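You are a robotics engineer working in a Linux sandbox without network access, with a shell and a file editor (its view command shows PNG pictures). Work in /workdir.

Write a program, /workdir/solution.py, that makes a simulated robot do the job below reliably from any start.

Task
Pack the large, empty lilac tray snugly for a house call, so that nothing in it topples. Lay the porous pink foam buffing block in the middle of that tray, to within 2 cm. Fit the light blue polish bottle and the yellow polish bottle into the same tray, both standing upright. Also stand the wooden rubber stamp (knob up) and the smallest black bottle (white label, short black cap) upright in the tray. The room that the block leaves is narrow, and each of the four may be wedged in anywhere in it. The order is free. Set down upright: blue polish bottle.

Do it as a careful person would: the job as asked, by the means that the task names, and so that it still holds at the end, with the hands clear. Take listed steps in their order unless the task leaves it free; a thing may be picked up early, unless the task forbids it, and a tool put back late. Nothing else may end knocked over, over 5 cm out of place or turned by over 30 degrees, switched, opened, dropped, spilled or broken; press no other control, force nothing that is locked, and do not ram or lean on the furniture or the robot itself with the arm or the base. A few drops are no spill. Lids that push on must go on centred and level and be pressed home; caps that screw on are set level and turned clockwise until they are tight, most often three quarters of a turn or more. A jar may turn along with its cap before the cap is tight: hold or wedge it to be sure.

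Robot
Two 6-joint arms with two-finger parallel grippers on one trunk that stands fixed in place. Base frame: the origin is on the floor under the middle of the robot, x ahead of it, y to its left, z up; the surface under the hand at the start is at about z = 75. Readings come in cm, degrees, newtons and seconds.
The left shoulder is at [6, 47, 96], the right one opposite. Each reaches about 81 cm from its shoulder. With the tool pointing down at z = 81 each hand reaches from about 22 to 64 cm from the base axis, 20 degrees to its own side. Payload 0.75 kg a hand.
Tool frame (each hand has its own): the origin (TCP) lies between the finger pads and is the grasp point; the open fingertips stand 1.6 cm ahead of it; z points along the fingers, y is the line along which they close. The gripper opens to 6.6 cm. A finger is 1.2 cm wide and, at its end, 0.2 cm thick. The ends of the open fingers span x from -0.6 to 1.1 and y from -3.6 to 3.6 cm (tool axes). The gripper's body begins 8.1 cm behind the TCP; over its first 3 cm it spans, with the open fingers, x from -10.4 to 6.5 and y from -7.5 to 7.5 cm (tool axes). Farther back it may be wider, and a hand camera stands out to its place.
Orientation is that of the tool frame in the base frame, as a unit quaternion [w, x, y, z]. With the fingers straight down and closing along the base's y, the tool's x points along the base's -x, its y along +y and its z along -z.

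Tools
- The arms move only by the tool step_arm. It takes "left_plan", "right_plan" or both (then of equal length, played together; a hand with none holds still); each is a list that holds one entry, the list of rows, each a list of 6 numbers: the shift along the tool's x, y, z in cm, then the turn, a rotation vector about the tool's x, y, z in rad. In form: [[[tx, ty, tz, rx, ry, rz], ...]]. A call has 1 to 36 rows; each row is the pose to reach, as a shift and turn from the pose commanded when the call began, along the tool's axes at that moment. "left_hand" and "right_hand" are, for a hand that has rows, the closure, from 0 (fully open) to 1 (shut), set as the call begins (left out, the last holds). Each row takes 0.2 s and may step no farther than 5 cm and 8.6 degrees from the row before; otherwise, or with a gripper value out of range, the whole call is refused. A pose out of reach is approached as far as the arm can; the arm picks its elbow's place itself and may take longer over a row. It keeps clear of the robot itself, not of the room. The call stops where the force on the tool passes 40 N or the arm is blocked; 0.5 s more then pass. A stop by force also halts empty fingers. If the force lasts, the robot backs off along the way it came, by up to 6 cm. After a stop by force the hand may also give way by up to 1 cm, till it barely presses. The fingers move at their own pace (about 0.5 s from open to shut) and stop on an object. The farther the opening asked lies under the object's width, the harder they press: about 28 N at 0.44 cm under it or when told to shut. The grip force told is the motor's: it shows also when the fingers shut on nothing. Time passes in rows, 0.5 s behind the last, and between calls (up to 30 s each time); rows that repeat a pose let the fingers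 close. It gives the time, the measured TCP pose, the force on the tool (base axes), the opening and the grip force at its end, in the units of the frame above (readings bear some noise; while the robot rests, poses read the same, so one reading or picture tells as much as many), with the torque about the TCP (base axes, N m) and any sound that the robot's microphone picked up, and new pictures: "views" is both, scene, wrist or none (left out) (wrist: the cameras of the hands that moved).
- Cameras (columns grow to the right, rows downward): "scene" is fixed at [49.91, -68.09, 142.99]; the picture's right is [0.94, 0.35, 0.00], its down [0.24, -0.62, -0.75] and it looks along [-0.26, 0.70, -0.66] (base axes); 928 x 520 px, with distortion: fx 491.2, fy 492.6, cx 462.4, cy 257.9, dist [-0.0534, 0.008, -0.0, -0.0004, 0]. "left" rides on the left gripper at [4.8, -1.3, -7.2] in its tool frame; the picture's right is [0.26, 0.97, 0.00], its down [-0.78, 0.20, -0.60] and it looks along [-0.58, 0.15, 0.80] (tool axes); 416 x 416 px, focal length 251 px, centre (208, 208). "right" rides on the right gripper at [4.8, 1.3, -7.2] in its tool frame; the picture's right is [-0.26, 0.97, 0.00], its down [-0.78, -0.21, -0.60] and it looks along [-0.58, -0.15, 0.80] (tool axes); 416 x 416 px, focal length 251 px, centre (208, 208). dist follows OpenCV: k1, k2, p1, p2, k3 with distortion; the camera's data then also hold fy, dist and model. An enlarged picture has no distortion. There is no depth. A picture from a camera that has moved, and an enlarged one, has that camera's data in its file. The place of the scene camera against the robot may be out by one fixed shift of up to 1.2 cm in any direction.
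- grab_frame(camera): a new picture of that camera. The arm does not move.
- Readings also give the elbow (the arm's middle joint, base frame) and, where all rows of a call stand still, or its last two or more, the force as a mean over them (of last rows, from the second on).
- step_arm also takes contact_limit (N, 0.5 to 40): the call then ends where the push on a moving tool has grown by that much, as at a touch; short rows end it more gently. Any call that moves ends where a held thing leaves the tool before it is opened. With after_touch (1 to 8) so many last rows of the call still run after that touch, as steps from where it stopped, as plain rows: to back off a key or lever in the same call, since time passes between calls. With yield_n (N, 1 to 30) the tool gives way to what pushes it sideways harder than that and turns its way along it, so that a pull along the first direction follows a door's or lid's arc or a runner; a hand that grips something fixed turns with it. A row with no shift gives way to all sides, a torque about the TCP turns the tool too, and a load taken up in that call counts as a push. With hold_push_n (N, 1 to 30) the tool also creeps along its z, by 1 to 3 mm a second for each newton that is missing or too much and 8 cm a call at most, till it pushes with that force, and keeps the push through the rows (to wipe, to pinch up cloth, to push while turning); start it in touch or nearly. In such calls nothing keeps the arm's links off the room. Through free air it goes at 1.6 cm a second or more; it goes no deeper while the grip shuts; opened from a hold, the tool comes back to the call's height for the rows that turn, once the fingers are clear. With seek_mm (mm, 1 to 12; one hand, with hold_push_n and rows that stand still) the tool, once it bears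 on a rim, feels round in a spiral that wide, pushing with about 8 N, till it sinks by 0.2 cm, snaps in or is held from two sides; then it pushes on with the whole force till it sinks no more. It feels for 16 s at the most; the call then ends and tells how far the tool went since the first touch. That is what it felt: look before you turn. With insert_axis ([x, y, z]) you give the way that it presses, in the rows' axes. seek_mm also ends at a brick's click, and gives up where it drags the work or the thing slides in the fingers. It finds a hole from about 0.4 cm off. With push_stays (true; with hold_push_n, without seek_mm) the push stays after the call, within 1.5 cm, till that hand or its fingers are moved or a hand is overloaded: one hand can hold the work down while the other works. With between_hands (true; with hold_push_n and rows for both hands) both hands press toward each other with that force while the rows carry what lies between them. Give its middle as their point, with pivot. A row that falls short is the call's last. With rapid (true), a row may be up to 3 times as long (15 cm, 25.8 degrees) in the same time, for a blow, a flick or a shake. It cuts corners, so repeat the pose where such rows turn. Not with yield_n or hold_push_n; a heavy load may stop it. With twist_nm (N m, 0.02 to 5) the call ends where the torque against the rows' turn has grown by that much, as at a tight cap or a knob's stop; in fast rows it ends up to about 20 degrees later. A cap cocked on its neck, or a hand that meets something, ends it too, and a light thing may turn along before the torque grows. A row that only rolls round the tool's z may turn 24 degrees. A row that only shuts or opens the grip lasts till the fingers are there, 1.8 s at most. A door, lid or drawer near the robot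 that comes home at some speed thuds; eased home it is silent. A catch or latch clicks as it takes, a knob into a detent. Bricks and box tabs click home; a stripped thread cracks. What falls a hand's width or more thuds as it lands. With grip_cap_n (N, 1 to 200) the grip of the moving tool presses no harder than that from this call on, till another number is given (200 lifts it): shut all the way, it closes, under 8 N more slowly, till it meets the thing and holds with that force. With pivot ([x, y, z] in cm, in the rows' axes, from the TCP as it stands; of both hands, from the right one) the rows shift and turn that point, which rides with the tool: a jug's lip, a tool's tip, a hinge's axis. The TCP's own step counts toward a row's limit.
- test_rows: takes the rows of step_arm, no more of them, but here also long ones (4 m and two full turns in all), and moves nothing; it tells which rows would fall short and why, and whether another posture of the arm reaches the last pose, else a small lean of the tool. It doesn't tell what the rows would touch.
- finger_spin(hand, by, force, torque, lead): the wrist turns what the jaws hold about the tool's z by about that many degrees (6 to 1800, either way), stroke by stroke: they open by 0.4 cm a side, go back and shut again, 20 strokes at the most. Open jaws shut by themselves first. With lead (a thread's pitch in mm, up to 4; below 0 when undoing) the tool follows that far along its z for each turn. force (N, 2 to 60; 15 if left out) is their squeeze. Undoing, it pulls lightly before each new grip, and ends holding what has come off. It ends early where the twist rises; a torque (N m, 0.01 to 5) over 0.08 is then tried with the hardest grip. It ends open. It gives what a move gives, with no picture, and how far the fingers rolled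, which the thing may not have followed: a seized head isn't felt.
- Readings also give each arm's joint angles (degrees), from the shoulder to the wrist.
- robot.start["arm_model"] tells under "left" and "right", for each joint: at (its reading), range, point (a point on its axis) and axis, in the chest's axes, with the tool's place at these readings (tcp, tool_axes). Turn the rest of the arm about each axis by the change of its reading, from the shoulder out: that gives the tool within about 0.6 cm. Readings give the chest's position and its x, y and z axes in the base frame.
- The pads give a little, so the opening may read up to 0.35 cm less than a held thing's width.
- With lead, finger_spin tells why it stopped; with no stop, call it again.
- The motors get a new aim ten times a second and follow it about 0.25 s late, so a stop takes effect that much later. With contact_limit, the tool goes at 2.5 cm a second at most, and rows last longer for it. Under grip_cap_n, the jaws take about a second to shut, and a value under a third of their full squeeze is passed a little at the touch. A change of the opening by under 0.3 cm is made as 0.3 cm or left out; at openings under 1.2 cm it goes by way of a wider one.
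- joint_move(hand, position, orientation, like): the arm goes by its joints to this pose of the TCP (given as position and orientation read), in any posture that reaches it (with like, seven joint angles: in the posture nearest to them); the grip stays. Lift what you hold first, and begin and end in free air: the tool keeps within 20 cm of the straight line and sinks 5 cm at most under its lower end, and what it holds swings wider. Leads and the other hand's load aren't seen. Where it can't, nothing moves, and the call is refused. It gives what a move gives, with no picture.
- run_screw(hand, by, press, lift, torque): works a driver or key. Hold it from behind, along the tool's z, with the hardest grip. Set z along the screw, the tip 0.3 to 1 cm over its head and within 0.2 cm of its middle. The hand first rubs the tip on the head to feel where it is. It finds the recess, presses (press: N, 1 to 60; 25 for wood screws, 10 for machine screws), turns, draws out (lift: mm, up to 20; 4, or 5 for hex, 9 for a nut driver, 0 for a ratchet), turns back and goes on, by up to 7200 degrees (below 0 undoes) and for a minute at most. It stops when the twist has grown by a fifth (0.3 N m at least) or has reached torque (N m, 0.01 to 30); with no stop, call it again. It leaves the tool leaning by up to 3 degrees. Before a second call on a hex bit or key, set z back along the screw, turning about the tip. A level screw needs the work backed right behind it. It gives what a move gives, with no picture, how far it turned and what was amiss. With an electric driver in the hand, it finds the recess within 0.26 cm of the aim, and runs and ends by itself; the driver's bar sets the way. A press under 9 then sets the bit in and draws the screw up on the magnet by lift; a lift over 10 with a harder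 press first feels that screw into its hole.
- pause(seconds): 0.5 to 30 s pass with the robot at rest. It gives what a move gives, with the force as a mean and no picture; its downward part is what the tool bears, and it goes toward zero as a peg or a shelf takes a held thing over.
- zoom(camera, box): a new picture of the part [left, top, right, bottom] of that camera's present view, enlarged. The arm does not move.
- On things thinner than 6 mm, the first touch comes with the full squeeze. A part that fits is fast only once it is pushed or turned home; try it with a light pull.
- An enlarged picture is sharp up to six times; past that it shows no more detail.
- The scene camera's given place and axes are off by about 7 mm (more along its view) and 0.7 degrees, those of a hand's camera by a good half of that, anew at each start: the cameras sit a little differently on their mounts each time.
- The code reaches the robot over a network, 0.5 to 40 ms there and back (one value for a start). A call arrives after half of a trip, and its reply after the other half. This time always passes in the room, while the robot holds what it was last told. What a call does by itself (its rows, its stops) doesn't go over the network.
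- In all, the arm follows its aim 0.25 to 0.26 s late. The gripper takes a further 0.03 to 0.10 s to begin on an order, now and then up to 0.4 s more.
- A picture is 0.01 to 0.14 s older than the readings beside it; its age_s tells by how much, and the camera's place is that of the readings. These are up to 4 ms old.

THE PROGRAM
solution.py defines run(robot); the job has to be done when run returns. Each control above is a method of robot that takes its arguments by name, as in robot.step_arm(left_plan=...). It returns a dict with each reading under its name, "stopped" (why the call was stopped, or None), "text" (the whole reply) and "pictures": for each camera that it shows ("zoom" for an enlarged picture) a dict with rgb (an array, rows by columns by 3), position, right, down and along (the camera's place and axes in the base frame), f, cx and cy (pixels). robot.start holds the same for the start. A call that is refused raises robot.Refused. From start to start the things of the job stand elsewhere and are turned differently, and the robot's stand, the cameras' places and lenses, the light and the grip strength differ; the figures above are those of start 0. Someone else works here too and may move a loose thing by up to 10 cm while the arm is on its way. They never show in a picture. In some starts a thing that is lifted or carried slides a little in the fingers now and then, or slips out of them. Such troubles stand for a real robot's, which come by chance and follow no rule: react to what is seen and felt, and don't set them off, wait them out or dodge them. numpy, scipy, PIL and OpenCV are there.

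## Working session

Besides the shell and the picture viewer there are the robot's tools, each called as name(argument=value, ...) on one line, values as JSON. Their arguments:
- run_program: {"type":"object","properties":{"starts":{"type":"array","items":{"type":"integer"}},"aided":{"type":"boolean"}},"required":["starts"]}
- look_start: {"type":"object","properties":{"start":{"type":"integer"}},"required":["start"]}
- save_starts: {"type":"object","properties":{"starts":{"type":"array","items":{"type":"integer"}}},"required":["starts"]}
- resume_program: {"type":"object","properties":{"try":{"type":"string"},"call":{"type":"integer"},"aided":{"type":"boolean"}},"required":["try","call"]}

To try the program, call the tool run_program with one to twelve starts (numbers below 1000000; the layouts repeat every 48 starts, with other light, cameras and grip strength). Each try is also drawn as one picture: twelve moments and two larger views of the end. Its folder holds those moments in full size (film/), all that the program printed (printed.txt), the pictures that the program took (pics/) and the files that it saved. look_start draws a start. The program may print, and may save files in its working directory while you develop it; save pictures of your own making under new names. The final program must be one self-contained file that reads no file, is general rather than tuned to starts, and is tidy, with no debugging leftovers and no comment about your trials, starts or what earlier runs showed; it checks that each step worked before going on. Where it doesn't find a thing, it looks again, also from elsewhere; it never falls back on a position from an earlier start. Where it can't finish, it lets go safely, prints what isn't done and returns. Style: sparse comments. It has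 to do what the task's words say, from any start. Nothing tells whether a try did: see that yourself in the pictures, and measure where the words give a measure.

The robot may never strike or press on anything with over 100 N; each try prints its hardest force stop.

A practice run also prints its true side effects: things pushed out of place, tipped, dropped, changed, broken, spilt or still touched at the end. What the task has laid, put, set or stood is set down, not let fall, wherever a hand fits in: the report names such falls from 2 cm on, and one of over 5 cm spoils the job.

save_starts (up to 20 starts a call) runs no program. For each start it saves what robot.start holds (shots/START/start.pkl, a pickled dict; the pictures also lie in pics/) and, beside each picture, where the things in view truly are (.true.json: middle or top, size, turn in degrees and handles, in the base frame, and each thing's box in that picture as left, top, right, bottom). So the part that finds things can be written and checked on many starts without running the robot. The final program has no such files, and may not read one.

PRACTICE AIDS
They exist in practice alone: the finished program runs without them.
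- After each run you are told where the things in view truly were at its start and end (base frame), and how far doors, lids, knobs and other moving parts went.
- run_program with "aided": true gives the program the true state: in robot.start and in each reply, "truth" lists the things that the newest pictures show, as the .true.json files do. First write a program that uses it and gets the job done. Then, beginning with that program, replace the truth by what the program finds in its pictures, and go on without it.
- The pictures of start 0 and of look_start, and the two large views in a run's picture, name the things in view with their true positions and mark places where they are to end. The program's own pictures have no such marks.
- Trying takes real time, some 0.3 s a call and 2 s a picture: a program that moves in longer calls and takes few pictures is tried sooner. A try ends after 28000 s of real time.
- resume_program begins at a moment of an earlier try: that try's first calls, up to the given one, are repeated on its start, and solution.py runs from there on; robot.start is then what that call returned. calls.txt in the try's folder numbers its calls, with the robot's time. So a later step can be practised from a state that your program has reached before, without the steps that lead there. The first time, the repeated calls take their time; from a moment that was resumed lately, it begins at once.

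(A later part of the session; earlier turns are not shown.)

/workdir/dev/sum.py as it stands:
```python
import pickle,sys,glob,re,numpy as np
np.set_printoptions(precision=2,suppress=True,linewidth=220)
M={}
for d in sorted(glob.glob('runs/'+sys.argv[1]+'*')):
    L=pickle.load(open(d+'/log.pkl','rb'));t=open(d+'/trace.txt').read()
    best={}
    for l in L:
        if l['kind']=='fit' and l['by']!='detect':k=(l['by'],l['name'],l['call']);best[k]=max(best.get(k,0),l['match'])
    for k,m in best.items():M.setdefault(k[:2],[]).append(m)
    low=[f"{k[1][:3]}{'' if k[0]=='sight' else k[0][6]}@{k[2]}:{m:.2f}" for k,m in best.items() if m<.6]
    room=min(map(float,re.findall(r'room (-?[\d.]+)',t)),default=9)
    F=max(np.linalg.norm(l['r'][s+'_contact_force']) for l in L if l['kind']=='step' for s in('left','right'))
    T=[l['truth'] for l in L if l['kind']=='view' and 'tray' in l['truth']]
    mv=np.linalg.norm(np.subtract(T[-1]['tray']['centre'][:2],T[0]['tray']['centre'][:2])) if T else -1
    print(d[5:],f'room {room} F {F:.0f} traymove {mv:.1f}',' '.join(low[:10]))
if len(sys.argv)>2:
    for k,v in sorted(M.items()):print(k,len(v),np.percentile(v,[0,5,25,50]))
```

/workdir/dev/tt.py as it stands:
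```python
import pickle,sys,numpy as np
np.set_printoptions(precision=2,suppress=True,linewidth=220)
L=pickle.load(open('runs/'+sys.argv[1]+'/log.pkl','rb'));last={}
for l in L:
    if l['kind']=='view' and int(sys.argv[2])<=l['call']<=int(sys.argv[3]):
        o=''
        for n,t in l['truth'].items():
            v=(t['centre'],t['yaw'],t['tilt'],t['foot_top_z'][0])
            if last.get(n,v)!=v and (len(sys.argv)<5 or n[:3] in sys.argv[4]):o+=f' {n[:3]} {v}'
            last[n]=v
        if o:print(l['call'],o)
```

run_program(starts=[210003,230023,200028,320033,340006,300005,330009,140030], aided=true)

```text
start 210003: the program ran to its end; ended at 398 s after 272 calls; force stops 0; side effects: none; picture: runs/019_start210003/film.png
truly, at the start (base frame, cm): buffing block middle [33.2, -15.3, 76.2], turned 0.0 degrees; swab tray top [33.8, 11.6, 75.4], turned 150.0 degrees; primer bottle middle [37.0, 27.0, 77.4], turned -90.0 degrees; rubber stamp middle [27.2, -23.4, 78.3], turned 48.0 degrees; sky polish bottle middle [45.0, 18.0, 77.4], turned -90.0 degrees; lemon polish bottle middle [45.0, -18.0, 77.4], turned -90.0 degrees; lemon brush cap middle [45.0, -18.0, 78.9], turned -90.0 degrees; swab tray middle [33.8, 11.6, 75.9], turned 150.0 degrees; primer brush cap middle [37.0, 27.0, 78.7], turned -90.0 degrees; practice nail middle [55.5, -21.5, 78.6], turned 0.0 degrees; sky brush cap middle [45.0, 18.0, 78.9], turned -90.0 degrees; gold nail stand middle [55.5, -21.5, 76.8], turned 0.0 degrees; practice nail middle [56.1, -26.7, 78.6], turned 0.0 degrees; silver nail stand middle [56.1, -26.7, 76.8], turned 0.0 degrees; practice nail middle [55.5, -31.9, 78.6], turned 0.0 degrees; pink nail stand middle [55.5, -31.9, 76.8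], turned 0.0 degrees
truly, at the end (base frame, cm): buffing block middle [34.6, 12.2, 76.6], turned 163.0 degrees; swab tray top [34.0, 11.4, 75.4], turned 151.0 degrees; primer bottle middle [32.2, 15.6, 77.8], turned -104.0 degrees; rubber stamp middle [29.8, 10.7, 78.7], turned 144.0 degrees; sky polish bottle middle [32.8, 9.3, 77.8], turned -91.0 degrees; lemon polish bottle middle [36.2, 8.3, 77.8], turned -13.0 degrees; primer brush cap middle [32.2, 15.6, 79.1], turned -104.0 degrees; practice nail middle [56.1, -37.1, 78.6], turned 0.0 degrees; sky brush cap middle [32.8, 9.3, 79.3], turned -91.0 degrees; practice nail middle [55.5, -31.9, 78.6], turned 0.0 degrees; lemon brush cap middle [36.2, 8.3, 79.3], turned -13.0 degrees; black nail stand middle [56.1, -37.1, 76.8], turned 0.0 degrees; practice nail middle [56.1, -26.7, 78.6], turned 0.0 degrees; pink nail stand middle [55.5, -31.9, 76.8], turned 0.0 degrees; swab tray middle [34.0, 11.4, 75.9], turned 151.0 degrees; emery board middle [53.8, -54.5, 75.2], turned -88.0 degrees
truly, parts that move: sixty second button slides from 0 (shut) to 2 (open) mm: -0 at the start, -0 to -0 on the way, -0 at the end; ninety second button slides from 0 (shut) to 2 (open) mm: -0 at the start, -0 to -0 on the way, -0 at the end
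Trying again: injected
All five things are in the tray.
[272] END real 522s

start 230023: the program ran to its end; ended at 377 s after 249 calls; force stops 0; side effects: none; picture: runs/019_start230023/film.png
truly, at the start (base frame, cm): buffing block middle [31.4, -14.1, 76.2], turned 0.0 degrees; swab tray top [32.0, 2.7, 75.4], turned -114.0 degrees; primer bottle middle [32.0, 22.0, 77.4], turned -90.0 degrees; rubber stamp middle [25.0, -21.9, 78.3], turned -5.0 degrees; sky polish bottle middle [40.0, 13.0, 77.4], turned -90.0 degrees; lemon polish bottle middle [40.0, -23.0, 77.4], turned -90.0 degrees; sky brush cap middle [40.0, 13.0, 78.9], turned -90.0 degrees; primer brush cap middle [32.0, 22.0, 78.7], turned -90.0 degrees; lemon brush cap middle [40.0, -23.0, 78.9], turned -90.0 degrees; swab tray middle [32.0, 2.7, 75.9], turned -114.0 degrees; practice nail middle [50.5, -26.5, 78.6], turned 0.0 degrees; ninety second button middle [52.0, 34.0, 85.0], slid to -0.0 (shut 0.0, open 0.2); gold nail stand middle [50.5, -26.5, 76.8], turned 0.0 degrees; sixty second button middle [52.0, 38.0, 85.0], slid to -0.0 (shut 0.0, open 0.2); quilted arm rest middle [60.8, -1.6, 77.2]; thirty second button middle [52.0, 42.0, 85.0], slid to -0.0 (shut 0.0, open 0.2)
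truly, at the end (base frame, cm): buffing block middle [33.0, 2.2, 76.6], turned 78.0 degrees; swab tray top [32.2, 2.9, 75.4], turned -114.0 degrees; primer bottle middle [36.3, 5.0, 77.8], turned -145.0 degrees; rubber stamp middle [31.1, 6.9, 78.7], turned 66.0 degrees; sky polish bottle middle [30.3, 3.9, 77.8], turned -103.0 degrees; lemon polish bottle middle [29.4, 0.9, 77.8], turned -44.0 degrees; sixty second button middle [52.0, 38.0, 85.0], slid to -0.0 (shut 0.0, open 0.2); thirty second button middle [52.0, 42.0, 85.0], slid to -0.0 (shut 0.0, open 0.2); ninety second button middle [52.0, 34.0, 85.0], slid to -0.0 (shut 0.0, open 0.2); practice nail middle [50.5, -36.9, 78.6], turned 0.0 degrees; practice nail middle [51.1, -42.1, 78.6], turned 0.0 degrees; practice nail middle [51.1, -31.7, 78.6], turned 0.0 degrees; pink nail stand middle [50.5, -36.9, 76.8], turned 0.0 degrees; black nail stand middle [51.1, -42.1, 76.8], turned 0.0 degrees; practice nail middle [50.5, -26.5, 78.6], turned 0.0 degrees; silver nail stand middle [51.1, -31.7, 76.8], turned 0.0 degrees
truly, parts that move: ninety second button slides from 0 (shut) to 2 (open) mm: -0 at the start, -0 to -0 on the way, -0 at the end; sixty second button slides from 0 (shut) to 2 (open) mm: -0 at the start, -0 to -0 on the way, -0 at the end; thirty second button slides from 0 (shut) to 2 (open) mm: -0 at the start, -0 to -0 on the way, -0 at the end
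Trying again: injected
All five things are in the tray.
[249] END real 515s

start 200028: the program ran to its end; ended at 733 s after 309 calls; force stops 0; side effects: none; picture: runs/019_start200028/film.png
truly, at the start (base frame, cm): buffing block middle [26.7, -23.1, 76.2], turned 0.0 degrees; swab tray top [32.9, -7.0, 75.4], turned -12.0 degrees; primer bottle middle [27.0, 27.0, 77.4], turned -90.0 degrees; rubber stamp middle [20.5, -34.8, 78.3], turned 20.0 degrees; sky polish bottle middle [35.0, 18.0, 77.4], turned -90.0 degrees; lemon polish bottle middle [35.0, -18.0, 77.4], turned -90.0 degrees; lemon brush cap middle [35.0, -18.0, 78.9], turned -90.0 degrees; sky brush cap middle [35.0, 18.0, 78.9], turned -90.0 degrees; practice nail middle [45.5, -21.5, 78.6], turned 0.0 degrees; practice nail middle [46.1, -26.7, 78.6], turned 0.0 degrees; practice nail middle [45.5, -31.9, 78.6], turned 0.0 degrees; swab tray middle [32.9, -7.0, 75.9], turned -12.0 degrees; gold nail stand middle [45.5, -21.5, 76.8], turned 0.0 degrees; silver nail stand middle [46.1, -26.7, 76.8], turned 0.0 degrees; primer brush cap middle [27.0, 27.0, 78.7], turned -90.0 degrees; practice nail middle [46.1, -37.1, 78.6], turned 0.0 degrees
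truly, at the end (base frame, cm): buffing block middle [33.5, -6.5, 76.6], turned 0.0 degrees; primer bottle middle [30.1, -3.8, 77.8], turned -30.0 degrees; rubber stamp middle [28.9, -9.4, 78.7], turned -12.0 degrees; sky polish bottle middle [32.4, -9.8, 77.8], turned -162.0 degrees; lemon polish bottle middle [35.8, -9.6, 77.8], turned 1.0 degrees; ninety second button middle [47.0, 39.0, 85.0], slid to -0.0 (shut 0.0, open 0.2); sixty second button middle [47.0, 43.0, 85.0], slid to -0.0 (shut 0.0, open 0.2); thirty second button middle [47.0, 47.0, 85.0], slid to -0.0 (shut 0.0, open 0.2); practice nail middle [46.1, -37.1, 78.6], turned 0.0 degrees; practice nail middle [45.5, -31.9, 78.6], turned 0.0 degrees; black nail stand middle [46.1, -37.1, 76.8], turned 0.0 degrees; practice nail middle [46.1, -26.7, 78.6], turned 0.0 degrees; pink nail stand middle [45.5, -31.9, 76.8], turned 0.0 degrees; gel curing lamp middle [52.5, 43.0, 80.0], turned -90.0 degrees; practice nail middle [45.5, -21.5, 78.6], turned 0.0 degrees; emery board middle [43.8, -54.5, 75.2], turned -88.0 degrees
truly, parts that move: ninety second button slides from 0 (shut) to 2 (open) mm: -0 at the start, -0 to -0 on the way, -0 at the end; sixty second button slides from 0 (shut) to 2 (open) mm: -0 at the start, -0 to -0 on the way, -0 at the end; thirty second button slides from 0 (shut) to 2 (open) mm: -0 at the start, -0 to -0 on the way, -0 at the end
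Trying again: injected
Trying again: the stamp is no longer under the hand
Trying again: the stamp is not to be seen from above
All five things are in the tray.
[309] END real 965s

start 320033: the program ran to its end; ended at 407 s after 270 calls; force stops 0; side effects: none; picture: runs/019_start320033/film.png
truly, at the start (base frame, cm): buffing block middle [25.6, -23.8, 76.2], turned 0.0 degrees; swab tray top [38.8, -4.2, 75.4], turned 99.0 degrees; primer bottle middle [32.0, 22.0, 77.4], turned -90.0 degrees; rubber stamp middle [39.4, -37.5, 78.3], turned 112.0 degrees; sky polish bottle middle [40.0, 13.0, 77.4], turned -90.0 degrees; lemon polish bottle middle [40.0, -23.0, 77.4], turned -90.0 degrees; sky brush cap middle [40.0, 13.0, 78.9], turned -90.0 degrees; primer brush cap middle [32.0, 22.0, 78.7], turned -90.0 degrees; lemon brush cap middle [40.0, -23.0, 78.9], turned -90.0 degrees; swab tray middle [38.8, -4.2, 75.9], turned 99.0 degrees; practice nail middle [50.5, -26.5, 78.6], turned 0.0 degrees; practice nail middle [51.1, -31.7, 78.6], turned 0.0 degrees; practice nail middle [50.5, -36.9, 78.6], turned 0.0 degrees; practice nail middle [51.1, -42.1, 78.6], turned 0.0 degrees; gold nail stand middle [50.5, -26.5, 76.8], turned 0.0 degrees; silver nail stand middle [51.1, -31.7, 76.8], turned 0.0 degrees
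truly, at the end (base frame, cm): buffing block middle [40.2, -3.9, 76.6], turned 84.0 degrees; swab tray top [38.8, -4.2, 75.4], turned 99.0 degrees; primer bottle middle [42.5, -7.6, 77.8], turned -69.0 degrees; rubber stamp middle [37.0, -8.2, 78.7], turned -171.0 degrees; sky polish bottle middle [36.5, -4.8, 77.8], turned -132.0 degrees; lemon polish bottle middle [36.8, -1.5, 77.8], turned -88.0 degrees; thirty second button middle [52.0, 42.0, 85.0], slid to -0.0 (shut 0.0, open 0.2); sixty second button middle [52.0, 38.0, 85.0], slid to -0.0 (shut 0.0, open 0.2); ninety second button middle [52.0, 34.0, 85.0], slid to -0.0 (shut 0.0, open 0.2); practice nail middle [50.5, -36.9, 78.6], turned 0.0 degrees; practice nail middle [51.1, -42.1, 78.6], turned 0.0 degrees; practice nail middle [51.1, -31.7, 78.6], turned 0.0 degrees; pink nail stand middle [50.5, -36.9, 76.8], turned 0.0 degrees; practice nail middle [50.5, -26.5, 78.6], turned 0.0 degrees; black nail stand middle [51.1, -42.1, 76.8], turned 0.0 degrees; silver nail stand middle [51.1, -31.7, 76.8], turned 0.0 degrees
truly, parts that move: thirty second button slides from 0 (shut) to 2 (open) mm: -0 at the start, -0 to -0 on the way, -0 at the end; sixty second button slides from 0 (shut) to 2 (open) mm: -0 at the start, -0 to -0 on the way, -0 at the end; ninety second button slides from 0 (shut) to 2 (open) mm: -0 at the start, -0 to -0 on the way, -0 at the end; filter drawer slides from 0 (shut) to 125 (open) mm: -0 at the start, -0 to -0 on the way, -0 at the end; rhinestone box lid turns from 0 (shut) to 115 (open) degrees: -0 at the start, -0 to -0 on the way, -0 at the end
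Trying again: the buffing block is no longer under the hand
Trying again: the left arm was stopped: stopped in row 9 (left hand): the held thing left the tool; the commanded pose is now the measured one
Trying again: injected
All five things are in the tray.
[270] END real 547s

start 340006: the program ran to its end; ended at 303 s after 210 calls; force stops 0; side effects: none; picture: runs/019_start340006/film.png
truly, at the start (base frame, cm): buffing block middle [29.1, -12.7, 76.2], turned 0.0 degrees; swab tray top [36.8, -2.8, 75.4], turned 43.0 degrees; primer bottle middle [32.0, 22.0, 77.4], turned -90.0 degrees; rubber stamp middle [22.2, -28.3, 78.3], turned 14.0 degrees; sky polish bottle middle [40.0, 13.0, 77.4], turned -90.0 degrees; lemon polish bottle middle [40.0, -23.0, 77.4], turned -90.0 degrees; sky brush cap middle [40.0, 13.0, 78.9], turned -90.0 degrees; primer brush cap middle [32.0, 22.0, 78.7], turned -90.0 degrees; lemon brush cap middle [40.0, -23.0, 78.9], turned -90.0 degrees; swab tray middle [36.8, -2.8, 75.9], turned 43.0 degrees; practice nail middle [50.5, -26.5, 78.6], turned 0.0 degrees; practice nail middle [51.1, -31.7, 78.6], turned 0.0 degrees; gold nail stand middle [50.5, -26.5, 76.8], turned 0.0 degrees; practice nail middle [50.5, -36.9, 78.6], turned 0.0 degrees; silver nail stand middle [51.1, -31.7, 76.8], turned 0.0 degrees; quilted arm rest middle [60.8, -1.6, 77.2]
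truly, at the end (base frame, cm): buffing block middle [36.2, -1.9, 76.6], turned 55.0 degrees; primer bottle middle [32.3, -3.1, 77.8], turned -93.0 degrees; rubber stamp middle [36.0, -7.1, 78.7], turned -136.0 degrees; sky polish bottle middle [38.2, -4.7, 77.8], turned -141.0 degrees; lemon polish bottle middle [40.4, -1.9, 77.8], turned -49.0 degrees; practice nail middle [50.5, -36.9, 78.6], turned 0.0 degrees; practice nail middle [51.1, -42.1, 78.6], turned 0.0 degrees; practice nail middle [51.1, -31.7, 78.6], turned 0.0 degrees; pink nail stand middle [50.5, -36.9, 76.8], turned 0.0 degrees; practice nail middle [50.5, -26.5, 78.6], turned 0.0 degrees; black nail stand middle [51.1, -42.1, 76.8], turned 0.0 degrees; silver nail stand middle [51.1, -31.7, 76.8], turned 0.0 degrees; gel curing lamp middle [57.5, 38.0, 80.0], turned -90.0 degrees; gold nail stand middle [50.5, -26.5, 76.8], turned 0.0 degrees; emery board middle [48.8, -59.5, 75.2], turned -88.0 degrees; rhinestone box lid middle [60.4, -41.5, 77.2], turned to -0.0 degrees (shut 0.0, open 115.0)
truly, parts that move: sixty second button slides from 0 (shut) to 2 (open) mm: -0 at the start, -0 to -0 on the way, -0 at the end; ninety second button slides from 0 (shut) to 2 (open) mm: -0 at the start, -0 to -0 on the way, -0 at the end; thirty second button slides from 0 (shut) to 2 (open) mm: -0 at the start, -0 to -0 on the way, -0 at the end; rhinestone box lid turns from 0 (shut) to 115 (open) degrees: -0 at the start, -0 to -0 on the way, -0 at the end
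Trying again: injected
All five things are in the tray.
[210] END real 430s

start 300005: the program ran to its end; ended at 309 s after 217 calls; force stops 0; side effects: buffer block was dropped, not set down; picture: runs/019_start300005/film.png
truly, at the start (base frame, cm): buffing block middle [34.5, -7.5, 76.2], turned 0.0 degrees; swab tray top [30.8, 3.9, 75.4], turned 159.0 degrees; primer bottle middle [27.0, 27.0, 77.4], turned -90.0 degrees; rubber stamp middle [38.1, -25.4, 78.3], turned -41.0 degrees; sky polish bottle middle [35.0, 18.0, 77.4], turned -90.0 degrees; lemon polish bottle middle [35.0, -18.0, 77.4], turned -90.0 degrees; lemon brush cap middle [35.0, -18.0, 78.9], turned -90.0 degrees; sky brush cap middle [35.0, 18.0, 78.9], turned -90.0 degrees; primer brush cap middle [27.0, 27.0, 78.7], turned -90.0 degrees; practice nail middle [45.5, -21.5, 78.6], turned 0.0 degrees; gold nail stand middle [45.5, -21.5, 76.8], turned 0.0 degrees; practice nail middle [46.1, -26.7, 78.6], turned 0.0 degrees; swab tray middle [30.8, 3.9, 75.9], turned 159.0 degrees; silver nail stand middle [46.1, -26.7, 76.8], turned 0.0 degrees; practice nail middle [45.5, -31.9, 78.6], turned 0.0 degrees; pink nail stand middle [45.5, -31.9, 76.8], turned 0.0 degrees
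truly, at the end (base frame, cm): buffing block middle [30.7, 2.8, 76.6], turned -33.0 degrees; swab tray top [30.9, 3.8, 75.4], turned 159.0 degrees; primer bottle middle [26.6, 2.3, 77.8], turned -82.0 degrees; rubber stamp middle [28.4, 7.5, 78.7], turned -20.0 degrees; sky polish bottle middle [31.7, 6.0, 77.8], turned -111.0 degrees; lemon polish bottle middle [34.7, 4.2, 77.8], turned -80.0 degrees; practice nail middle [46.1, -37.1, 78.6], turned 0.0 degrees; practice nail middle [45.5, -31.9, 78.6], turned 0.0 degrees; black nail stand middle [46.1, -37.1, 76.8], turned 0.0 degrees; practice nail middle [46.1, -26.7, 78.6], turned 0.0 degrees; pink nail stand middle [45.5, -31.9, 76.8], turned 0.0 degrees; emery board middle [43.8, -54.5, 75.2], turned -88.0 degrees; practice nail middle [45.5, -21.5, 78.6], turned 0.0 degrees; silver nail stand middle [46.1, -26.7, 76.8], turned 0.0 degrees; gold nail stand middle [45.5, -21.5, 76.8], turned 0.0 degrees; rhinestone box lid middle [55.4, -36.5, 77.2], turned to -0.0 degrees (shut 0.0, open 115.0)
truly, parts that move: rhinestone box lid turns from 0 (shut) to 115 (open) degrees: -0 at the start, -0 to -0 on the way, -0 at the end
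Trying again: injected
All five things are in the tray.
[217] END real 435s

start 330009: the program ran to its end; ended at 362 s after 232 calls; force stops 0; side effects: none; picture: runs/019_start330009/film.png
truly, at the start (base frame, cm): buffing block middle [32.1, -22.9, 76.2], turned 0.0 degrees; swab tray top [31.2, 7.3, 75.4], turned -82.0 degrees; primer bottle middle [32.0, 27.0, 77.4], turned -90.0 degrees; rubber stamp middle [41.4, -36.1, 78.3], turned 132.0 degrees; sky polish bottle middle [40.0, 18.0, 77.4], turned -90.0 degrees; lemon polish bottle middle [40.0, -18.0, 77.4], turned -90.0 degrees; lemon brush cap middle [40.0, -18.0, 78.9], turned -90.0 degrees; sky brush cap middle [40.0, 18.0, 78.9], turned -90.0 degrees; primer brush cap middle [32.0, 27.0, 78.7], turned -90.0 degrees; swab tray middle [31.2, 7.3, 75.9], turned -82.0 degrees; practice nail middle [50.5, -21.5, 78.6], turned 0.0 degrees; gold nail stand middle [50.5, -21.5, 76.8], turned 0.0 degrees; practice nail middle [51.1, -26.7, 78.6], turned 0.0 degrees; silver nail stand middle [51.1, -26.7, 76.8], turned 0.0 degrees; practice nail middle [50.5, -31.9, 78.6], turned 0.0 degrees; pink nail stand middle [50.5, -31.9, 76.8], turned 0.0 degrees
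truly, at the end (base frame, cm): buffing block middle [32.3, 7.3, 76.6], turned 110.0 degrees; swab tray top [31.2, 7.3, 75.4], turned -82.0 degrees; primer bottle middle [33.8, 11.1, 77.8], turned -130.0 degrees; rubber stamp middle [28.1, 10.4, 78.7], turned -172.0 degrees; sky polish bottle middle [29.0, 7.1, 77.8], turned -103.0 degrees; lemon polish bottle middle [30.2, 3.9, 77.8], turned -52.0 degrees; ninety second button middle [52.0, 39.0, 85.0], slid to -0.0 (shut 0.0, open 0.2); sixty second button middle [52.0, 43.0, 85.0], slid to -0.0 (shut 0.0, open 0.2); practice nail middle [51.1, -37.1, 78.6], turned 0.0 degrees; practice nail middle [50.5, -31.9, 78.6], turned 0.0 degrees; black nail stand middle [51.1, -37.1, 76.8], turned 0.0 degrees; practice nail middle [51.1, -26.7, 78.6], turned 0.0 degrees; primer brush cap middle [33.8, 11.1, 79.1], turned -130.0 degrees; pink nail stand middle [50.5, -31.9, 76.8], turned 0.0 degrees; gel curing lamp middle [57.5, 43.0, 80.0], turned -90.0 degrees; emery board middle [48.8, -54.5, 75.2], turned -88.0 degrees
truly, parts that move: ninety second button slides from 0 (shut) to 2 (open) mm: -0 at the start, -0 to -0 on the way, -0 at the end; sixty second button slides from 0 (shut) to 2 (open) mm: -0 at the start, -0 to -0 on the way, -0 at the end; rhinestone box lid turns from 0 (shut) to 115 (open) degrees: -0 at the start, -0 to -0 on the way, -0 at the end
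Trying again: injected
All five things are in the tray.
[232] END real 486s

start 140030: the program ran to its end; ended at 443 s after 295 calls; force stops 0; side effects: none; picture: runs/019_start140030/film.png
truly, at the start (base frame, cm): buffing block middle [40.0, -12.6, 76.2], turned 0.0 degrees; swab tray top [34.1, 11.7, 75.4], turned -97.0 degrees; primer bottle middle [37.0, 27.0, 77.4], turned -90.0 degrees; rubber stamp middle [39.1, -27.9, 78.3], turned 45.0 degrees; sky polish bottle middle [45.0, 18.0, 77.4], turned -90.0 degrees; lemon polish bottle middle [45.0, -18.0, 77.4], turned -90.0 degrees; lemon brush cap middle [45.0, -18.0, 78.9], turned -90.0 degrees; primer brush cap middle [37.0, 27.0, 78.7], turned -90.0 degrees; sky brush cap middle [45.0, 18.0, 78.9], turned -90.0 degrees; swab tray middle [34.1, 11.7, 75.9], turned -97.0 degrees; practice nail middle [55.5, -21.5, 78.6], turned 0.0 degrees; gold nail stand middle [55.5, -21.5, 76.8], turned 0.0 degrees; practice nail middle [56.1, -26.7, 78.6], turned 0.0 degrees; silver nail stand middle [56.1, -26.7, 76.8], turned 0.0 degrees; ninety second button middle [57.0, 39.0, 85.0], slid to -0.0 (shut 0.0, open 0.2); quilted arm rest middle [65.8, 3.4, 77.2]
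truly, at the end (base frame, cm): buffing block middle [35.3, 11.2, 76.6], turned 95.0 degrees; swab tray top [34.1, 11.5, 75.4], turned -96.0 degrees; primer bottle middle [37.4, 14.9, 77.8], turned 135.0 degrees; rubber stamp middle [31.8, 15.2, 78.7], turned 81.0 degrees; sky polish bottle middle [31.9, 11.9, 77.8], turned -98.0 degrees; lemon polish bottle middle [32.2, 8.7, 77.8], turned -20.0 degrees; ninety second button middle [57.0, 39.0, 85.0], slid to -0.0 (shut 0.0, open 0.2); sixty second button middle [57.0, 43.0, 85.0], slid to -0.0 (shut 0.0, open 0.2); thirty second button middle [57.0, 47.0, 85.0], slid to -0.0 (shut 0.0, open 0.2); primer brush cap middle [37.4, 14.9, 79.1], turned 135.0 degrees; sky brush cap middle [31.9, 11.9, 79.3], turned -98.0 degrees; practice nail middle [56.1, -37.1, 78.6], turned 0.0 degrees; practice nail middle [55.5, -31.9, 78.6], turned 0.0 degrees; lemon brush cap middle [32.2, 8.7, 79.3], turned -20.0 degrees; black nail stand middle [56.1, -37.1, 76.8], turned 0.0 degrees; practice nail middle [56.1, -26.7, 78.6], turned 0.0 degrees
truly, parts that move: ninety second button slides from 0 (shut) to 2 (open) mm: -0 at the start, -0 to -0 on the way, -0 at the end; sixty second button slides from 0 (shut) to 2 (open) mm: -0 at the start, -0 to -0 on the way, -0 at the end; thirty second button slides from 0 (shut) to 2 (open) mm: -0 at the start, -0 to -0 on the way, -0 at the end; rhinestone box lid turns from 0 (shut) to 115 (open) degrees: -0 at the start, -0 to -0 on the way, -0 at the end; filter drawer slides from 0 (shut) to 125 (open) mm: -0 at the start, -0 to -0 on the way, -0 at the end
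Trying again: injected
All five things are in the tray.
[295] END real 609s
```

```bash
cd /workdir; export OMP_NUM_THREADS=1; python3 dev/sum.py 019; python3 dev/relerr.py 019 6; grep -n "TROUBLE\|PLAN\|DONE" runs/019_start300005/trace.txt | cut -c1-260 | head -14; python3 dev/tt.py 019_start300005 0 70 buf
```

```text
019_start140030 room 0.26 F 24 traymove 0.2 blup@182:0.54 blup@184:0.52 blup@186:0.49 bla@229:0.50
019_start200028 room -0.05 F 31 traymove 0.1 sta@34:0.51 sta@169:0.49 sta@188:0.52 sta@206:0.34 sta@216:0.57
019_start210003 room 0.33 F 22 traymove 0.3 
019_start230023 room 0.31 F 23 traymove 0.3 whol@161:0.54
019_start300005 room 0.26 F 28 traymove 0.1 whol@153:0.56 blup@159:0.57 blup@163:0.56 blup@165:0.59 blap@212:0.51
019_start320033 room 0.21 F 23 traymove 0.0 buf@20:0.37
019_start330009 room 0.31 F 24 traymove 0.0 
019_start340006 room 0.29 F 24 traymove 0.0 
buf 0 7 2 mean along/side/z [-0.01  0.01  0.07] sd [0.03 0.01 0.  ] max [0.04 0.02 0.08] match [0.95 0.99]
buf 7 17 6 mean along/side/z [ 0.04 -0.01  0.06] sd [0.03 0.06 0.03] max [0.09 0.1  0.1 ] match [0.98 0.99]
buf 17 27 8 mean along/side/z [-0.01 -0.    0.1 ] sd [0.04 0.04 0.03] max [0.09 0.08 0.14] match [0.96 0.99]
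buf 27 50 2 mean along/side/z [0.01 0.05 0.07] sd [0.02 0.   0.  ] max [0.04 0.05 0.07] match [0.99 0.99]
blu 0 7 10 mean along/side/z [-0.02 -0.01  0.07] sd [0.04 0.04 0.04] max [0.09 0.1  0.13] match [0.8  0.99]
blu 7 17 8 mean along/side/z [-0.    0.01  0.03] sd [0.06 0.05 0.04] max [0.1  0.09 0.09] match [0.87 0.98]
blu 17 27 6 mean along/side/z [-0.06  0.01  0.03] sd [0.06 0.04 0.07] max [0.16 0.07 0.1 ] match [0.88 0.98]
blu 27 50 15 mean along/side/z [-0.03 -0.    0.02] sd [0.06 0.14 0.09] max [0.12 0.36 0.18] match [0.83 0.98]
sta 0 7 4 mean along/side/z [ 0.15 -0.24  0.14] sd [0.11 0.35 0.26] max [0.34 0.84 0.59] match [0.84 0.95]
sta 7 17 4 mean along/side/z [ 0.05  0.   -0.08] sd [0.08 0.03 0.03] max [0.15 0.05 0.11] match [0.73 0.97]
sta 17 27 10 mean along/side/z [ 0.26  0.02 -0.12] sd [0.2  0.03 0.05] max [0.47 0.09 0.17] match [0.68 0.94]
bla 0 7 4 mean along/side/z [-0.01 -0.01  0.23] sd [0.1  0.04 0.08] max [0.16 0.05 0.34] match [0.74 0.95]
bla 7 17 9 mean along/side/z [ 0.03  0.08 -0.01] sd [0.04 0.04 0.05] max [0.12 0.12 0.07] match [0.76 0.99]
bla 17 27 4 mean along/side/z [ 0.06 -0.02  0.05] sd [0.03 0.08 0.03] max [0.1  0.11 0.07] match [0.76 0.94]
019_start200028 255 sta [ 2.27  0.34 -0.84  0.59  0.8   0.84  0.  ]
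019_start300005 159 sta [21.31  0.47  0.03 -0.17  0.66  0.92  0.  ]
019_start300005 163 sta [20.75  0.46  0.04 -0.17  0.65  0.92  0.  ]
019_start300005 165 sta [20.62  0.44  0.01 -0.14  0.65  0.92  0.  ]
019_start300005 161 sta [20.41  0.41  0.09 -0.15  0.66  0.93  0.  ]
019_start300005 167 sta [21.28  0.4   0.04 -0.16  0.65  0.93  0.  ]
15:[ 13    30s] PLAN buffing block right at [34.73 -7.73 75.  ] tilt 12 reach/roll [46.44 -1.  ] spot None there [55.37  1.55]
31:[ 31    62s] TROUBLE injected {'buf': ([30.6, 3.2, 76.6], 0), 'bla': ([27.0, 27.0, 77.4], 0), 'sta': ([38.1, -25.4, 78.3], 0), 'blu': ([35.0, 18.0, 77.4], 0), 'yel': ([35.0, -18.0, 77.4], 0), 'tra': ([30.8, 3.9, 75.9], 0)}
33:[ 33    65s] PLAN buffing block left at [31.04  3.04 75.  ] tilt 0 reach/roll [50.73  0.97] spot None there [50.97  0.5 ]
46:[ 46    87s] PLAN buffing block left at [30.8   2.73 84.34] tilt 1 reach/roll None spot None there [51.04  0.49]
81:[ 67   108s] DONE skew [array([-1.6,  3.9,  0. ]), array([-0.9, -2.8, -0. ])] shift [ 0.26 -0.31] real 153s
84:[ 67   108s] PLAN blue bottle left at [35.32 17.82 75.  ] tilt 0 reach/roll [41.85 -0.03] spot None there [48.93 -0.14]
95:[ 79   122s] PLAN blue bottle left at [35.34 17.93 84.3 ] tilt 1 reach/roll None spot None there [48.59 -0.13]
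144:[100   142s] DONE skew [array([-2. ,  3.6,  0. ]), array([-0.9, -2.8, -0. ])] shift [ 0.19 -0.31] real 201s
148:[100   142s] PLAN yellow bottle right at [ 34.58 -18.73  75.  ] tilt 32 reach/roll [33.24  0.94] spot None there [50.85  0.8 ]
153:[103   152s] PLAN yellow bottle right at [ 35.79 -17.89  75.  ] tilt 32 reach/roll [34.71  0.94] spot None there [50.85  0.8 ]
165:[115   166s] PLAN yellow bottle right at [ 35.76 -18.11  84.8 ] tilt 32 reach/roll None spot None there [51.6   0.82]
218:[136   191s] DONE skew [array([-2. ,  3.6,  0. ]), array([-1.6, -2.9,  0. ])] shift [ 0.19 -0.77] real 267s
223:[136   191s] PLAN stamp right at [ 38.38 -25.42  75.  ] tilt 22 reach/roll [33.61 -0.8 ] spot None there [54.87 -0.9 ]
234:[149   213s] PLAN stamp right at [ 38.48 -26.04  84.72] tilt 20 reach/roll None spot None there [55.03 -0.89]
26  buf ([34.5, -7.5, 76.2], -1.0, 0, 75.0)
36  buf ([30.6, 3.2, 76.6], -2.0, 0, 75.4)
44  buf ([30.6, 3.0, 76.6], -1.0, 0, 75.4)
46  buf ([30.5, 3.0, 85.6], -2.0, 1, 84.3)
48  buf ([28.3, 3.2, 86.0], -33.0, 2, 84.6)
50  buf ([30.9, 2.7, 85.8], -32.0, 1, 84.5)
52  buf ([30.9, 2.9, 81.1], -32.0, 2, 79.7)
54  buf ([30.7, 2.9, 81.1], -32.0, 2, 79.7)
56  buf ([30.5, 2.9, 79.6], -32.0, 2, 78.1)
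58  buf ([30.6, 2.9, 78.3], -32.0, 2, 76.8)
60  buf ([30.6, 3.0, 77.0], -32.0, 2, 75.5)
62  buf ([30.7, 2.9, 76.7], -33.0, 1, 75.4)
67  buf ([30.7, 2.9, 76.6], -33.0, 0, 75.4)
```

```bash
cd /workdir; grep -n "TROUBLE\|PLAN\|DONE\|detect" runs/019_start200028/trace.txt | cut -c1-200 | sed -n 7,90p; sed -n 1,45p runs/019_start320033/trace.txt | cut -c1-200
```

```text
15:[ 13    31s] PLAN buffing block right at [ 27.07 -23.3   75.  ] tilt 12 reach/roll [34.47  2.38] spot None there [47.07 -1.13]
28:[ 29    62s] TROUBLE injected {'buf': ([29.9, -15.2, 76.2], 0), 'bla': ([27.0, 27.0, 77.4], 0), 'sta': ([20.5, -34.8, 78.3], 0), 'blu': ([35.0, 18.0, 77.4], 0), 'yel': ([35.0, -18.0, 77.4], 0), 'tr
30:[ 31    65s] PLAN buffing block right at [ 29.94 -15.38  75.  ] tilt 12 reach/roll [37.73 -1.1 ] spot None there [47.07 -1.12]
37:[ 34    76s]    detect stamp  0.43 [ 34.07 -13.86  75.41]
46:[ 44    92s] PLAN buffing block right at [ 30.11 -15.42  84.53] tilt 11 reach/roll None spot [29.5  5.5 75. ] there [54.68  0.48]
57:[ 56   111s] DONE skew [array([0., 0., 0.]), array([-1.4, -2.3, -0. ])] shift [ 0.   -0.51] real 149s
59:[ 56   111s] PLAN buffing block right at [29.82  5.7  75.  ] tilt 22 reach/roll [51.39  0.52] spot None there [45.44 -1.18]
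70:[ 68   126s] PLAN buffing block right at [29.87  5.68 84.14] tilt 21 reach/roll None spot None there [45.33 -1.17]
101:[ 87   150s] DONE skew [array([0., 0., 0.]), array([-2.1, -1.5, -0. ])] shift [ 0.   -0.06] real 199s
104:[ 87   150s] PLAN blue bottle left at [34.94 16.87 75.  ] tilt 32 reach/roll [35.09  0.97] spot None there [52.55  0.09]
118:[102   174s] PLAN blue bottle left at [35.14 17.47 84.67] tilt 32 reach/roll None spot None there [52.73 -0.2 ]
170:[123   201s] DONE skew [array([-1.9,  4.2,  0. ]), array([-2.1, -1.5, -0. ])] shift [ 0.23 -0.06] real 269s
174:[123   201s] PLAN yellow bottle right at [ 34.58 -19.06  75.  ] tilt 12 reach/roll [36.31 -0.04] spot None there [46.7   1.53]
180:[126   211s]    detect stamp  0.40 [39.85 -4.31 74.73]
189:[136   226s] PLAN yellow bottle right at [ 35.14 -18.28  84.69] tilt 12 reach/roll None spot None there [46.44  1.52]
235:[155   249s] DONE skew [array([-1.9,  4.2,  0. ]), array([-1.3, -2. , -0. ])] shift [ 0.23 -0.47] real 335s
240:[155   249s] PLAN stamp right at [ 36.15 -11.95  75.  ] tilt 12 reach/roll [43.42  0.74] spot None there [41.83 -0.57]
244:[157   253s]    detect stamp  0.33 [38.39 -5.57 74.76]
245:[157   253s]    detect stamp lying 0.45 [38.73 -6.01 76.32]
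247:[159   261s]    detect stamp  0.36 [ 38.57 -10.61  75.32]
248:[159   261s]    detect stamp lying 0.31 [38.05 -4.43 75.9 ]
250:[161   268s]    detect stamp  0.39 [29.53 28.36 75.  ]
251:[161   268s]    detect stamp lying 0.52 [40.99 -7.14 76.18]
252:[161   268s] PLAN stamp right at [40.99 -7.14 76.18] tilt 63 reach/roll [40.32 -2.6 ] spot [32.5  4.  75. ] there [52.04 -1.42]
257:[163   290s] PLAN stamp right at [39.3  -4.26 76.94] tilt 110 reach/roll [56.04 -2.81] spot [32.5   0.7  76.18] there [53.16  0.52]
267:[169   306s] TROUBLE the stamp is no longer under the hand {'buf': ([33.4, -6.4, 76.6], 0), 'bla': ([27.0, 27.0, 77.4], 0), 'sta': ([20.5, -34.8, 78.3], 0), 'blu': ([32.4, -9.7, 77.8], 0), 'yel': 
276:[175   322s] PLAN stamp right at [40.2  -4.95 76.98] tilt 110 reach/roll [56.21 -3.03] spot [29.5   0.7  76.18] there [51.73  0.47]
280:[178   337s]    detect stamp  0.37 [ 46.06 -18.07  75.59]
281:[178   337s]    detect stamp lying 0.31 [39.02 -6.1  76.14]
283:[181   350s]    detect stamp  0.30 [34.58 -3.11 75.07]
284:[181   350s]    detect stamp lying 0.31 [37.84 -5.65 76.26]
286:[183   356s]    detect stamp  0.48 [ 36.09 -12.26  75.  ]
287:[183   356s]    detect stamp lying 0.55 [36.92 -7.68 76.17]
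288:[183   356s] PLAN stamp right at [36.92 -7.68 76.17] tilt 90 reach/roll [48.59  1.34] spot [35.8   4.   76.18] there [56.63 -1.12]
293:[185   380s] PLAN stamp right at [34.02 -6.34 77.38] tilt 63 reach/roll [45.89 -1.67] spot [32.5  4.  75. ] there [52.04 -1.42]
297:[188   394s]    detect stamp  0.27 [ 36.23 -12.29  74.73]
298:[188   394s]    detect stamp lying 0.35 [38.62 -5.47 76.03]
300:[190   404s]    detect stamp  0.30 [34.26 -1.76 75.35]
301:[190   404s]    detect stamp lying 0.37 [ 35.24 -12.08  76.42]
303:[192   411s]    detect stamp  0.47 [ 36.21 -12.17  75.01]
304:[192   411s]    detect stamp lying 0.51 [40.98 -7.13 76.18]
305:[192   411s] PLAN stamp right at [40.98 -7.13 76.18] tilt 63 reach/roll [40.31 -2.6 ] spot [32.5  4.  75. ] there [52.04 -1.42]
308:[194   431s]    detect stamp  0.29 [28.71 -9.59 75.04]
309:[194   431s]    detect stamp lying 0.31 [39.07 -6.09 76.11]
311:[197   444s]    detect stamp  0.31 [38.89 -4.82 75.11]
312:[197   444s]    detect stamp lying 0.29 [37.71 -6.82 76.25]
314:[199   451s]    detect stamp  0.47 [ 36.13 -12.09  75.  ]
315:[199   451s]    detect stamp lying 0.49 [ 34.93 -12.36  76.18]
317:[201   467s]    detect stamp  0.30 [38.11 -3.22 74.85]
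318:[201   467s]    detect stamp lying 0.33 [38.64 -5.8  76.3 ]
320:[204   481s]    detect stamp  0.53 [ 48.18 -16.11  74.86]
321:[204   481s]    detect stamp lying 0.48 [ 49.75 -18.59  76.14]
322:[204   481s] PLAN stamp right at [ 48.18 -16.11  75.  ] tilt 12 reach/roll [48.89  0.47] spot None there [43.5  -1.12]
326:[206   491s]    detect stamp  0.32 [ 43.09 -20.38  75.01]
327:[206   491s]    detect stamp lying 0.44 [ 57.   -15.05  76.  ]
329:[208   499s]    detect stamp  0.34 [ 47.02 -20.75  75.04]
330:[208   499s]    detect stamp lying 0.40 [39.   -5.57 76.22]
332:[210   505s]    detect stamp  0.49 [ 36.1  -12.11  74.99]
333:[210   505s]    detect stamp lying 0.55 [38.62 -9.48 76.18]
334:[210   505s] TROUBLE the stamp is not to be seen from above {'buf': ([33.4, -6.4, 76.6], 0), 'bla': ([27.0, 27.0, 77.4], 0), 'sta': ([20.5, -34.8, 78.3], 0), 'blu': ([32.4, -9.7, 77.8], 0), 'yel':
342:[214   521s] PLAN stamp right at [38.62 -9.48 76.18] tilt 90 reach/roll [54.85  0.19] spot [24.7   4.   76.18] there [56.33 -1.13]
346:[216   530s]    detect stamp  0.25 [39.56 -4.58 74.76]
347:[216   530s]    detect stamp lying 0.34 [39.62 -4.29 76.66]
349:[218   536s]    detect stamp  0.37 [36.88 -3.04 74.71]
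350:[218   536s]    detect stamp lying 0.39 [40.11 -3.92 76.14]
352:[220   542s]    detect stamp  0.50 [ 36.17 -12.23  75.01]
353:[220   542s]    detect stamp lying 0.52 [36.93 -7.69 76.17]
354:[220   542s] PLAN stamp right at [36.93 -7.69 76.17] tilt 90 reach/roll [48.6   1.34] spot [24.7   4.   76.18] there [56.32  2.01]
357:[222   565s]    detect stamp  0.34 [38.53 -4.82 75.59]
358:[222   565s]    detect stamp lying 0.40 [39.27 -5.72 76.39]
360:[224   575s]    detect stamp  0.38 [38.56 -4.71 74.88]
361:[224   575s]    detect stamp lying 0.43 [40.51 -4.86 76.12]
363:[226   582s]    detect stamp  0.49 [ 36.15 -12.22  75.01]
364:[226   582s]    detect stamp lying 0.49 [ 43.67 -21.55  76.2 ]
366:[228   599s]    detect stamp  0.36 [38.28 -4.05 75.23]
367:[228   599s]    detect stamp lying 0.35 [28.99 -9.26 76.27]
369:[231   613s]    detect stamp  0.48 [ 51.36 -17.67  75.17]
370:[231   613s]    detect stamp lying 0.48 [ 49.23 -18.64  76.37]
372:[233   622s]    detect stamp  0.72 [ 21.29 -33.59  74.19]
373:[233   622s] PLAN stamp right at [ 21.29 -33.59  75.  ] tilt 0 reach/roll [20.93 -0.65] spot None there [44.67 -1.56]
384:[245   638s] PLAN stamp right at [ 20.42 -35.07  84.6 ] tilt 1 reach/roll None spot None there [44.35 -1.56]
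455:[272   668s] DONE skew [array([-1.9,  4.2,  0. ]), array([-0.7, -1.6, -0. ])] shift [ 0.23 -0.28] real 883s
461:[272   668s] PLAN black bottle left at [27.1  25.72 75.  ] tilt 22 reach/roll [29.45 -1.6 ] spot None there [49.55  0.07]
473:[286   694s] PLAN black bottle left at [27.04 26.99 84.71] tilt 22 reach/roll None spot None there [49.66  0.05]
[  0     0s]    detect tray  0.59 [40.02 -3.7  74.99]
[  0     0s]    detect buffing block  0.74 [ 26.6  -24.09  75.06]
[  0     0s]    detect blue bottle  0.80 [40.94 13.76 75.01]
[  0     0s]    detect yellow bottle  0.88 [ 41.21 -23.15  75.02]
[  0     0s]    detect stamp  0.63 [ 40.76 -37.98  74.99]
[  0     0s]    detect black bottle  0.78 [32.75 22.9  75.  ]
[  2    12s]    fit calibrate fingers m=0.98 n=163 d [ 0.28  0.4  -0.28] rot [-0.2  0.1  0.4]
[  4    15s]    fit calibrate fingers m=0.99 n=145 d [ 0.    0.   -0.01] rot [-0.  0.  0.]
[  7    17s]    fit calibrate fingers m=0.99 n=160 d [0.6  0.27 0.27] rot [ 0.2  0.1 -0.2]
[  9    20s]    fit calibrate fingers m=0.97 n=143 d [ 0.01  0.   -0.04] rot [ 0.   0.  -0.1]
[ 11    25s]   move l [ 28.02  39.93 104.01] miss [-0.22  0.15  0.07] w 6.6
[ 12    28s]   move r [36.91 -7.66 89.79] miss [ 0.01 -0.19 -0.64] w 6.55
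[ 13    28s]    fit sight tray m=0.99 n=166 d [-1.45 -0.39  0.22] rot [ 1.1  1.3 -2.7]
[ 13    28s]    room 0.34
[ 13    28s] PLAN buffing block right at [ 25.45 -24.77  75.  ] tilt 12 reach/roll [32.31  2.38] spot None there [51.42  0.64]
[ 15    38s]   move r [ 30.   -24.75  87.5 ] miss [-0.04  0.17  0.44] w 6.55
[ 16    38s]    fit sight buffing block m=0.98 n=133 d [ 0.02  1.22 -0.07] rot [ 0.2 -0.4 -2.9]
[ 18    41s]   move r [ 25.18 -23.58  87.5 ] miss [ 0.15 -0.04 -0.11] w 4.68
[ 19    44s]   move r [ 25.18 -23.58  80.1 ] miss [ 0.04 -0.11 -0.19] w 4.68
[ 20    44s]    fit sight buffing block m=0.25 n=165 d [ 1.39 -0.11 -0.87] rot [-0.5 -4.7 -0.5]
[ 20    44s]    fit sight buffing block m=0.37 n=138 d [ 1.7  -2.2  -0.44] rot [-2.3 -3.2  1. ]
[ 20    44s] TROUBLE the buffing block is no longer under the hand {'buf': ([32.2, -27.8, 76.2], 0), 'bla': ([32.0, 22.0, 77.4], 0), 'sta': ([39.4, -37.5, 78.3], 0), 'blu': ([40.0, 13.0, 77.4], 0), 'y
[ 22    48s]   move r [ 25.22 -23.69  87.5 ] miss [-0.02  0.11  0.18] w 4.68
[ 23    50s]    room 0.34
[ 23    50s] PLAN buffing block right at [ 25.37 -23.59  75.  ] tilt 12 reach/roll [32.94  2.31] spot None there [51.42  0.64]
[ 24    51s]   move r [ 29.92 -23.81  87.5 ] miss [-0.04 -0.01 -0.25] w 6.58
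[ 25    51s]    fit sight buffing block m=0.62 n=133 d [ 3.26 -3.88  2.  ] rot [-4.3 -6.1  2.6]
[ 25    51s]    fit sight buffing block m=0.87 n=100 d [ 7.74 -3.81  2.45] rot [-2.7 -6.6  3. ]
[ 25    51s] PLAN buffing block right at [ 31.95 -26.95  75.  ] tilt 12 reach/roll [29.78 -0.73] spot None there [51.42  0.64]
[ 27    64s]   move r [ 27.4  -26.97  87.5 ] miss [ 0.02 -0.03  0.18] w 6.58
[ 28    64s]    fit sight buffing block m=0.97 n=133 d [-1.69 -0.63 -2.79] rot [ 1.8  7.5 -1.8]
[ 28    64s]    fit sight yellow bottle m=0.89 n=68 d [-0.02  0.15  0.12] rot [0.1 1.3 0. ]
[ 30    69s]   move r [ 32.43 -28.09  87.5 ] miss [ 0.05 -0.01 -0.17] w 4.68
[ 31    71s]   move r [ 32.43 -28.09  80.1 ] miss [-0.03 -0.07  0.04] w 4.68
[ 32    71s]    fit sight buffing block m=0.98 n=207 d [ 0.14  0.14 -0.12] rot [ 0.4  0.1 -0.5]
[ 33    73s]   move r [ 32.58 -28.    77.44] miss [-0.08  0.07  0.  ] w 4.68
[ 34    73s]    fit sight buffing block m=0.96 n=317 d [-0.04 -0.03 -0.01] rot [-0.5 -0.6  0. ]
[ 36    76s]    fit sight_load buffing block m=0.99 n=299 d [-0.07  0.01 -0.1 ] rot [ 0.  -0.7  0.5]
[ 37    79s]   move r [ 32.29 -28.1   84.5 ] miss [0.05 0.17 0.03] w 2.08
[ 38    79s]    fit sight_load buffing block m=0.97 n=302 d [-0.04  0.01 -0.02] rot [-0.1 -0.7 -0.1]
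[ 38    79s] PLAN buffing block right at [ 32.37 -27.93  84.55] tilt 10 reach/roll None spot None there [52.06  0.64]
[ 39    84s]   move r [37.84 -6.15 84.9 ] miss [ 0.06 -0.3  -0.39] w 2.08
[ 40    84s]    fit sight_load buffing block m=0.97 n=298 d [ 0.05 -0.01  0.17] rot [0.2 0.4 0. ]
[ 40    84s]    fit sight tray m=1.00 n=92 d [0.21 0.19 0.19] rot [ 0.6 -0.4  0.1]
[ 40    84s]    room 0.34
```

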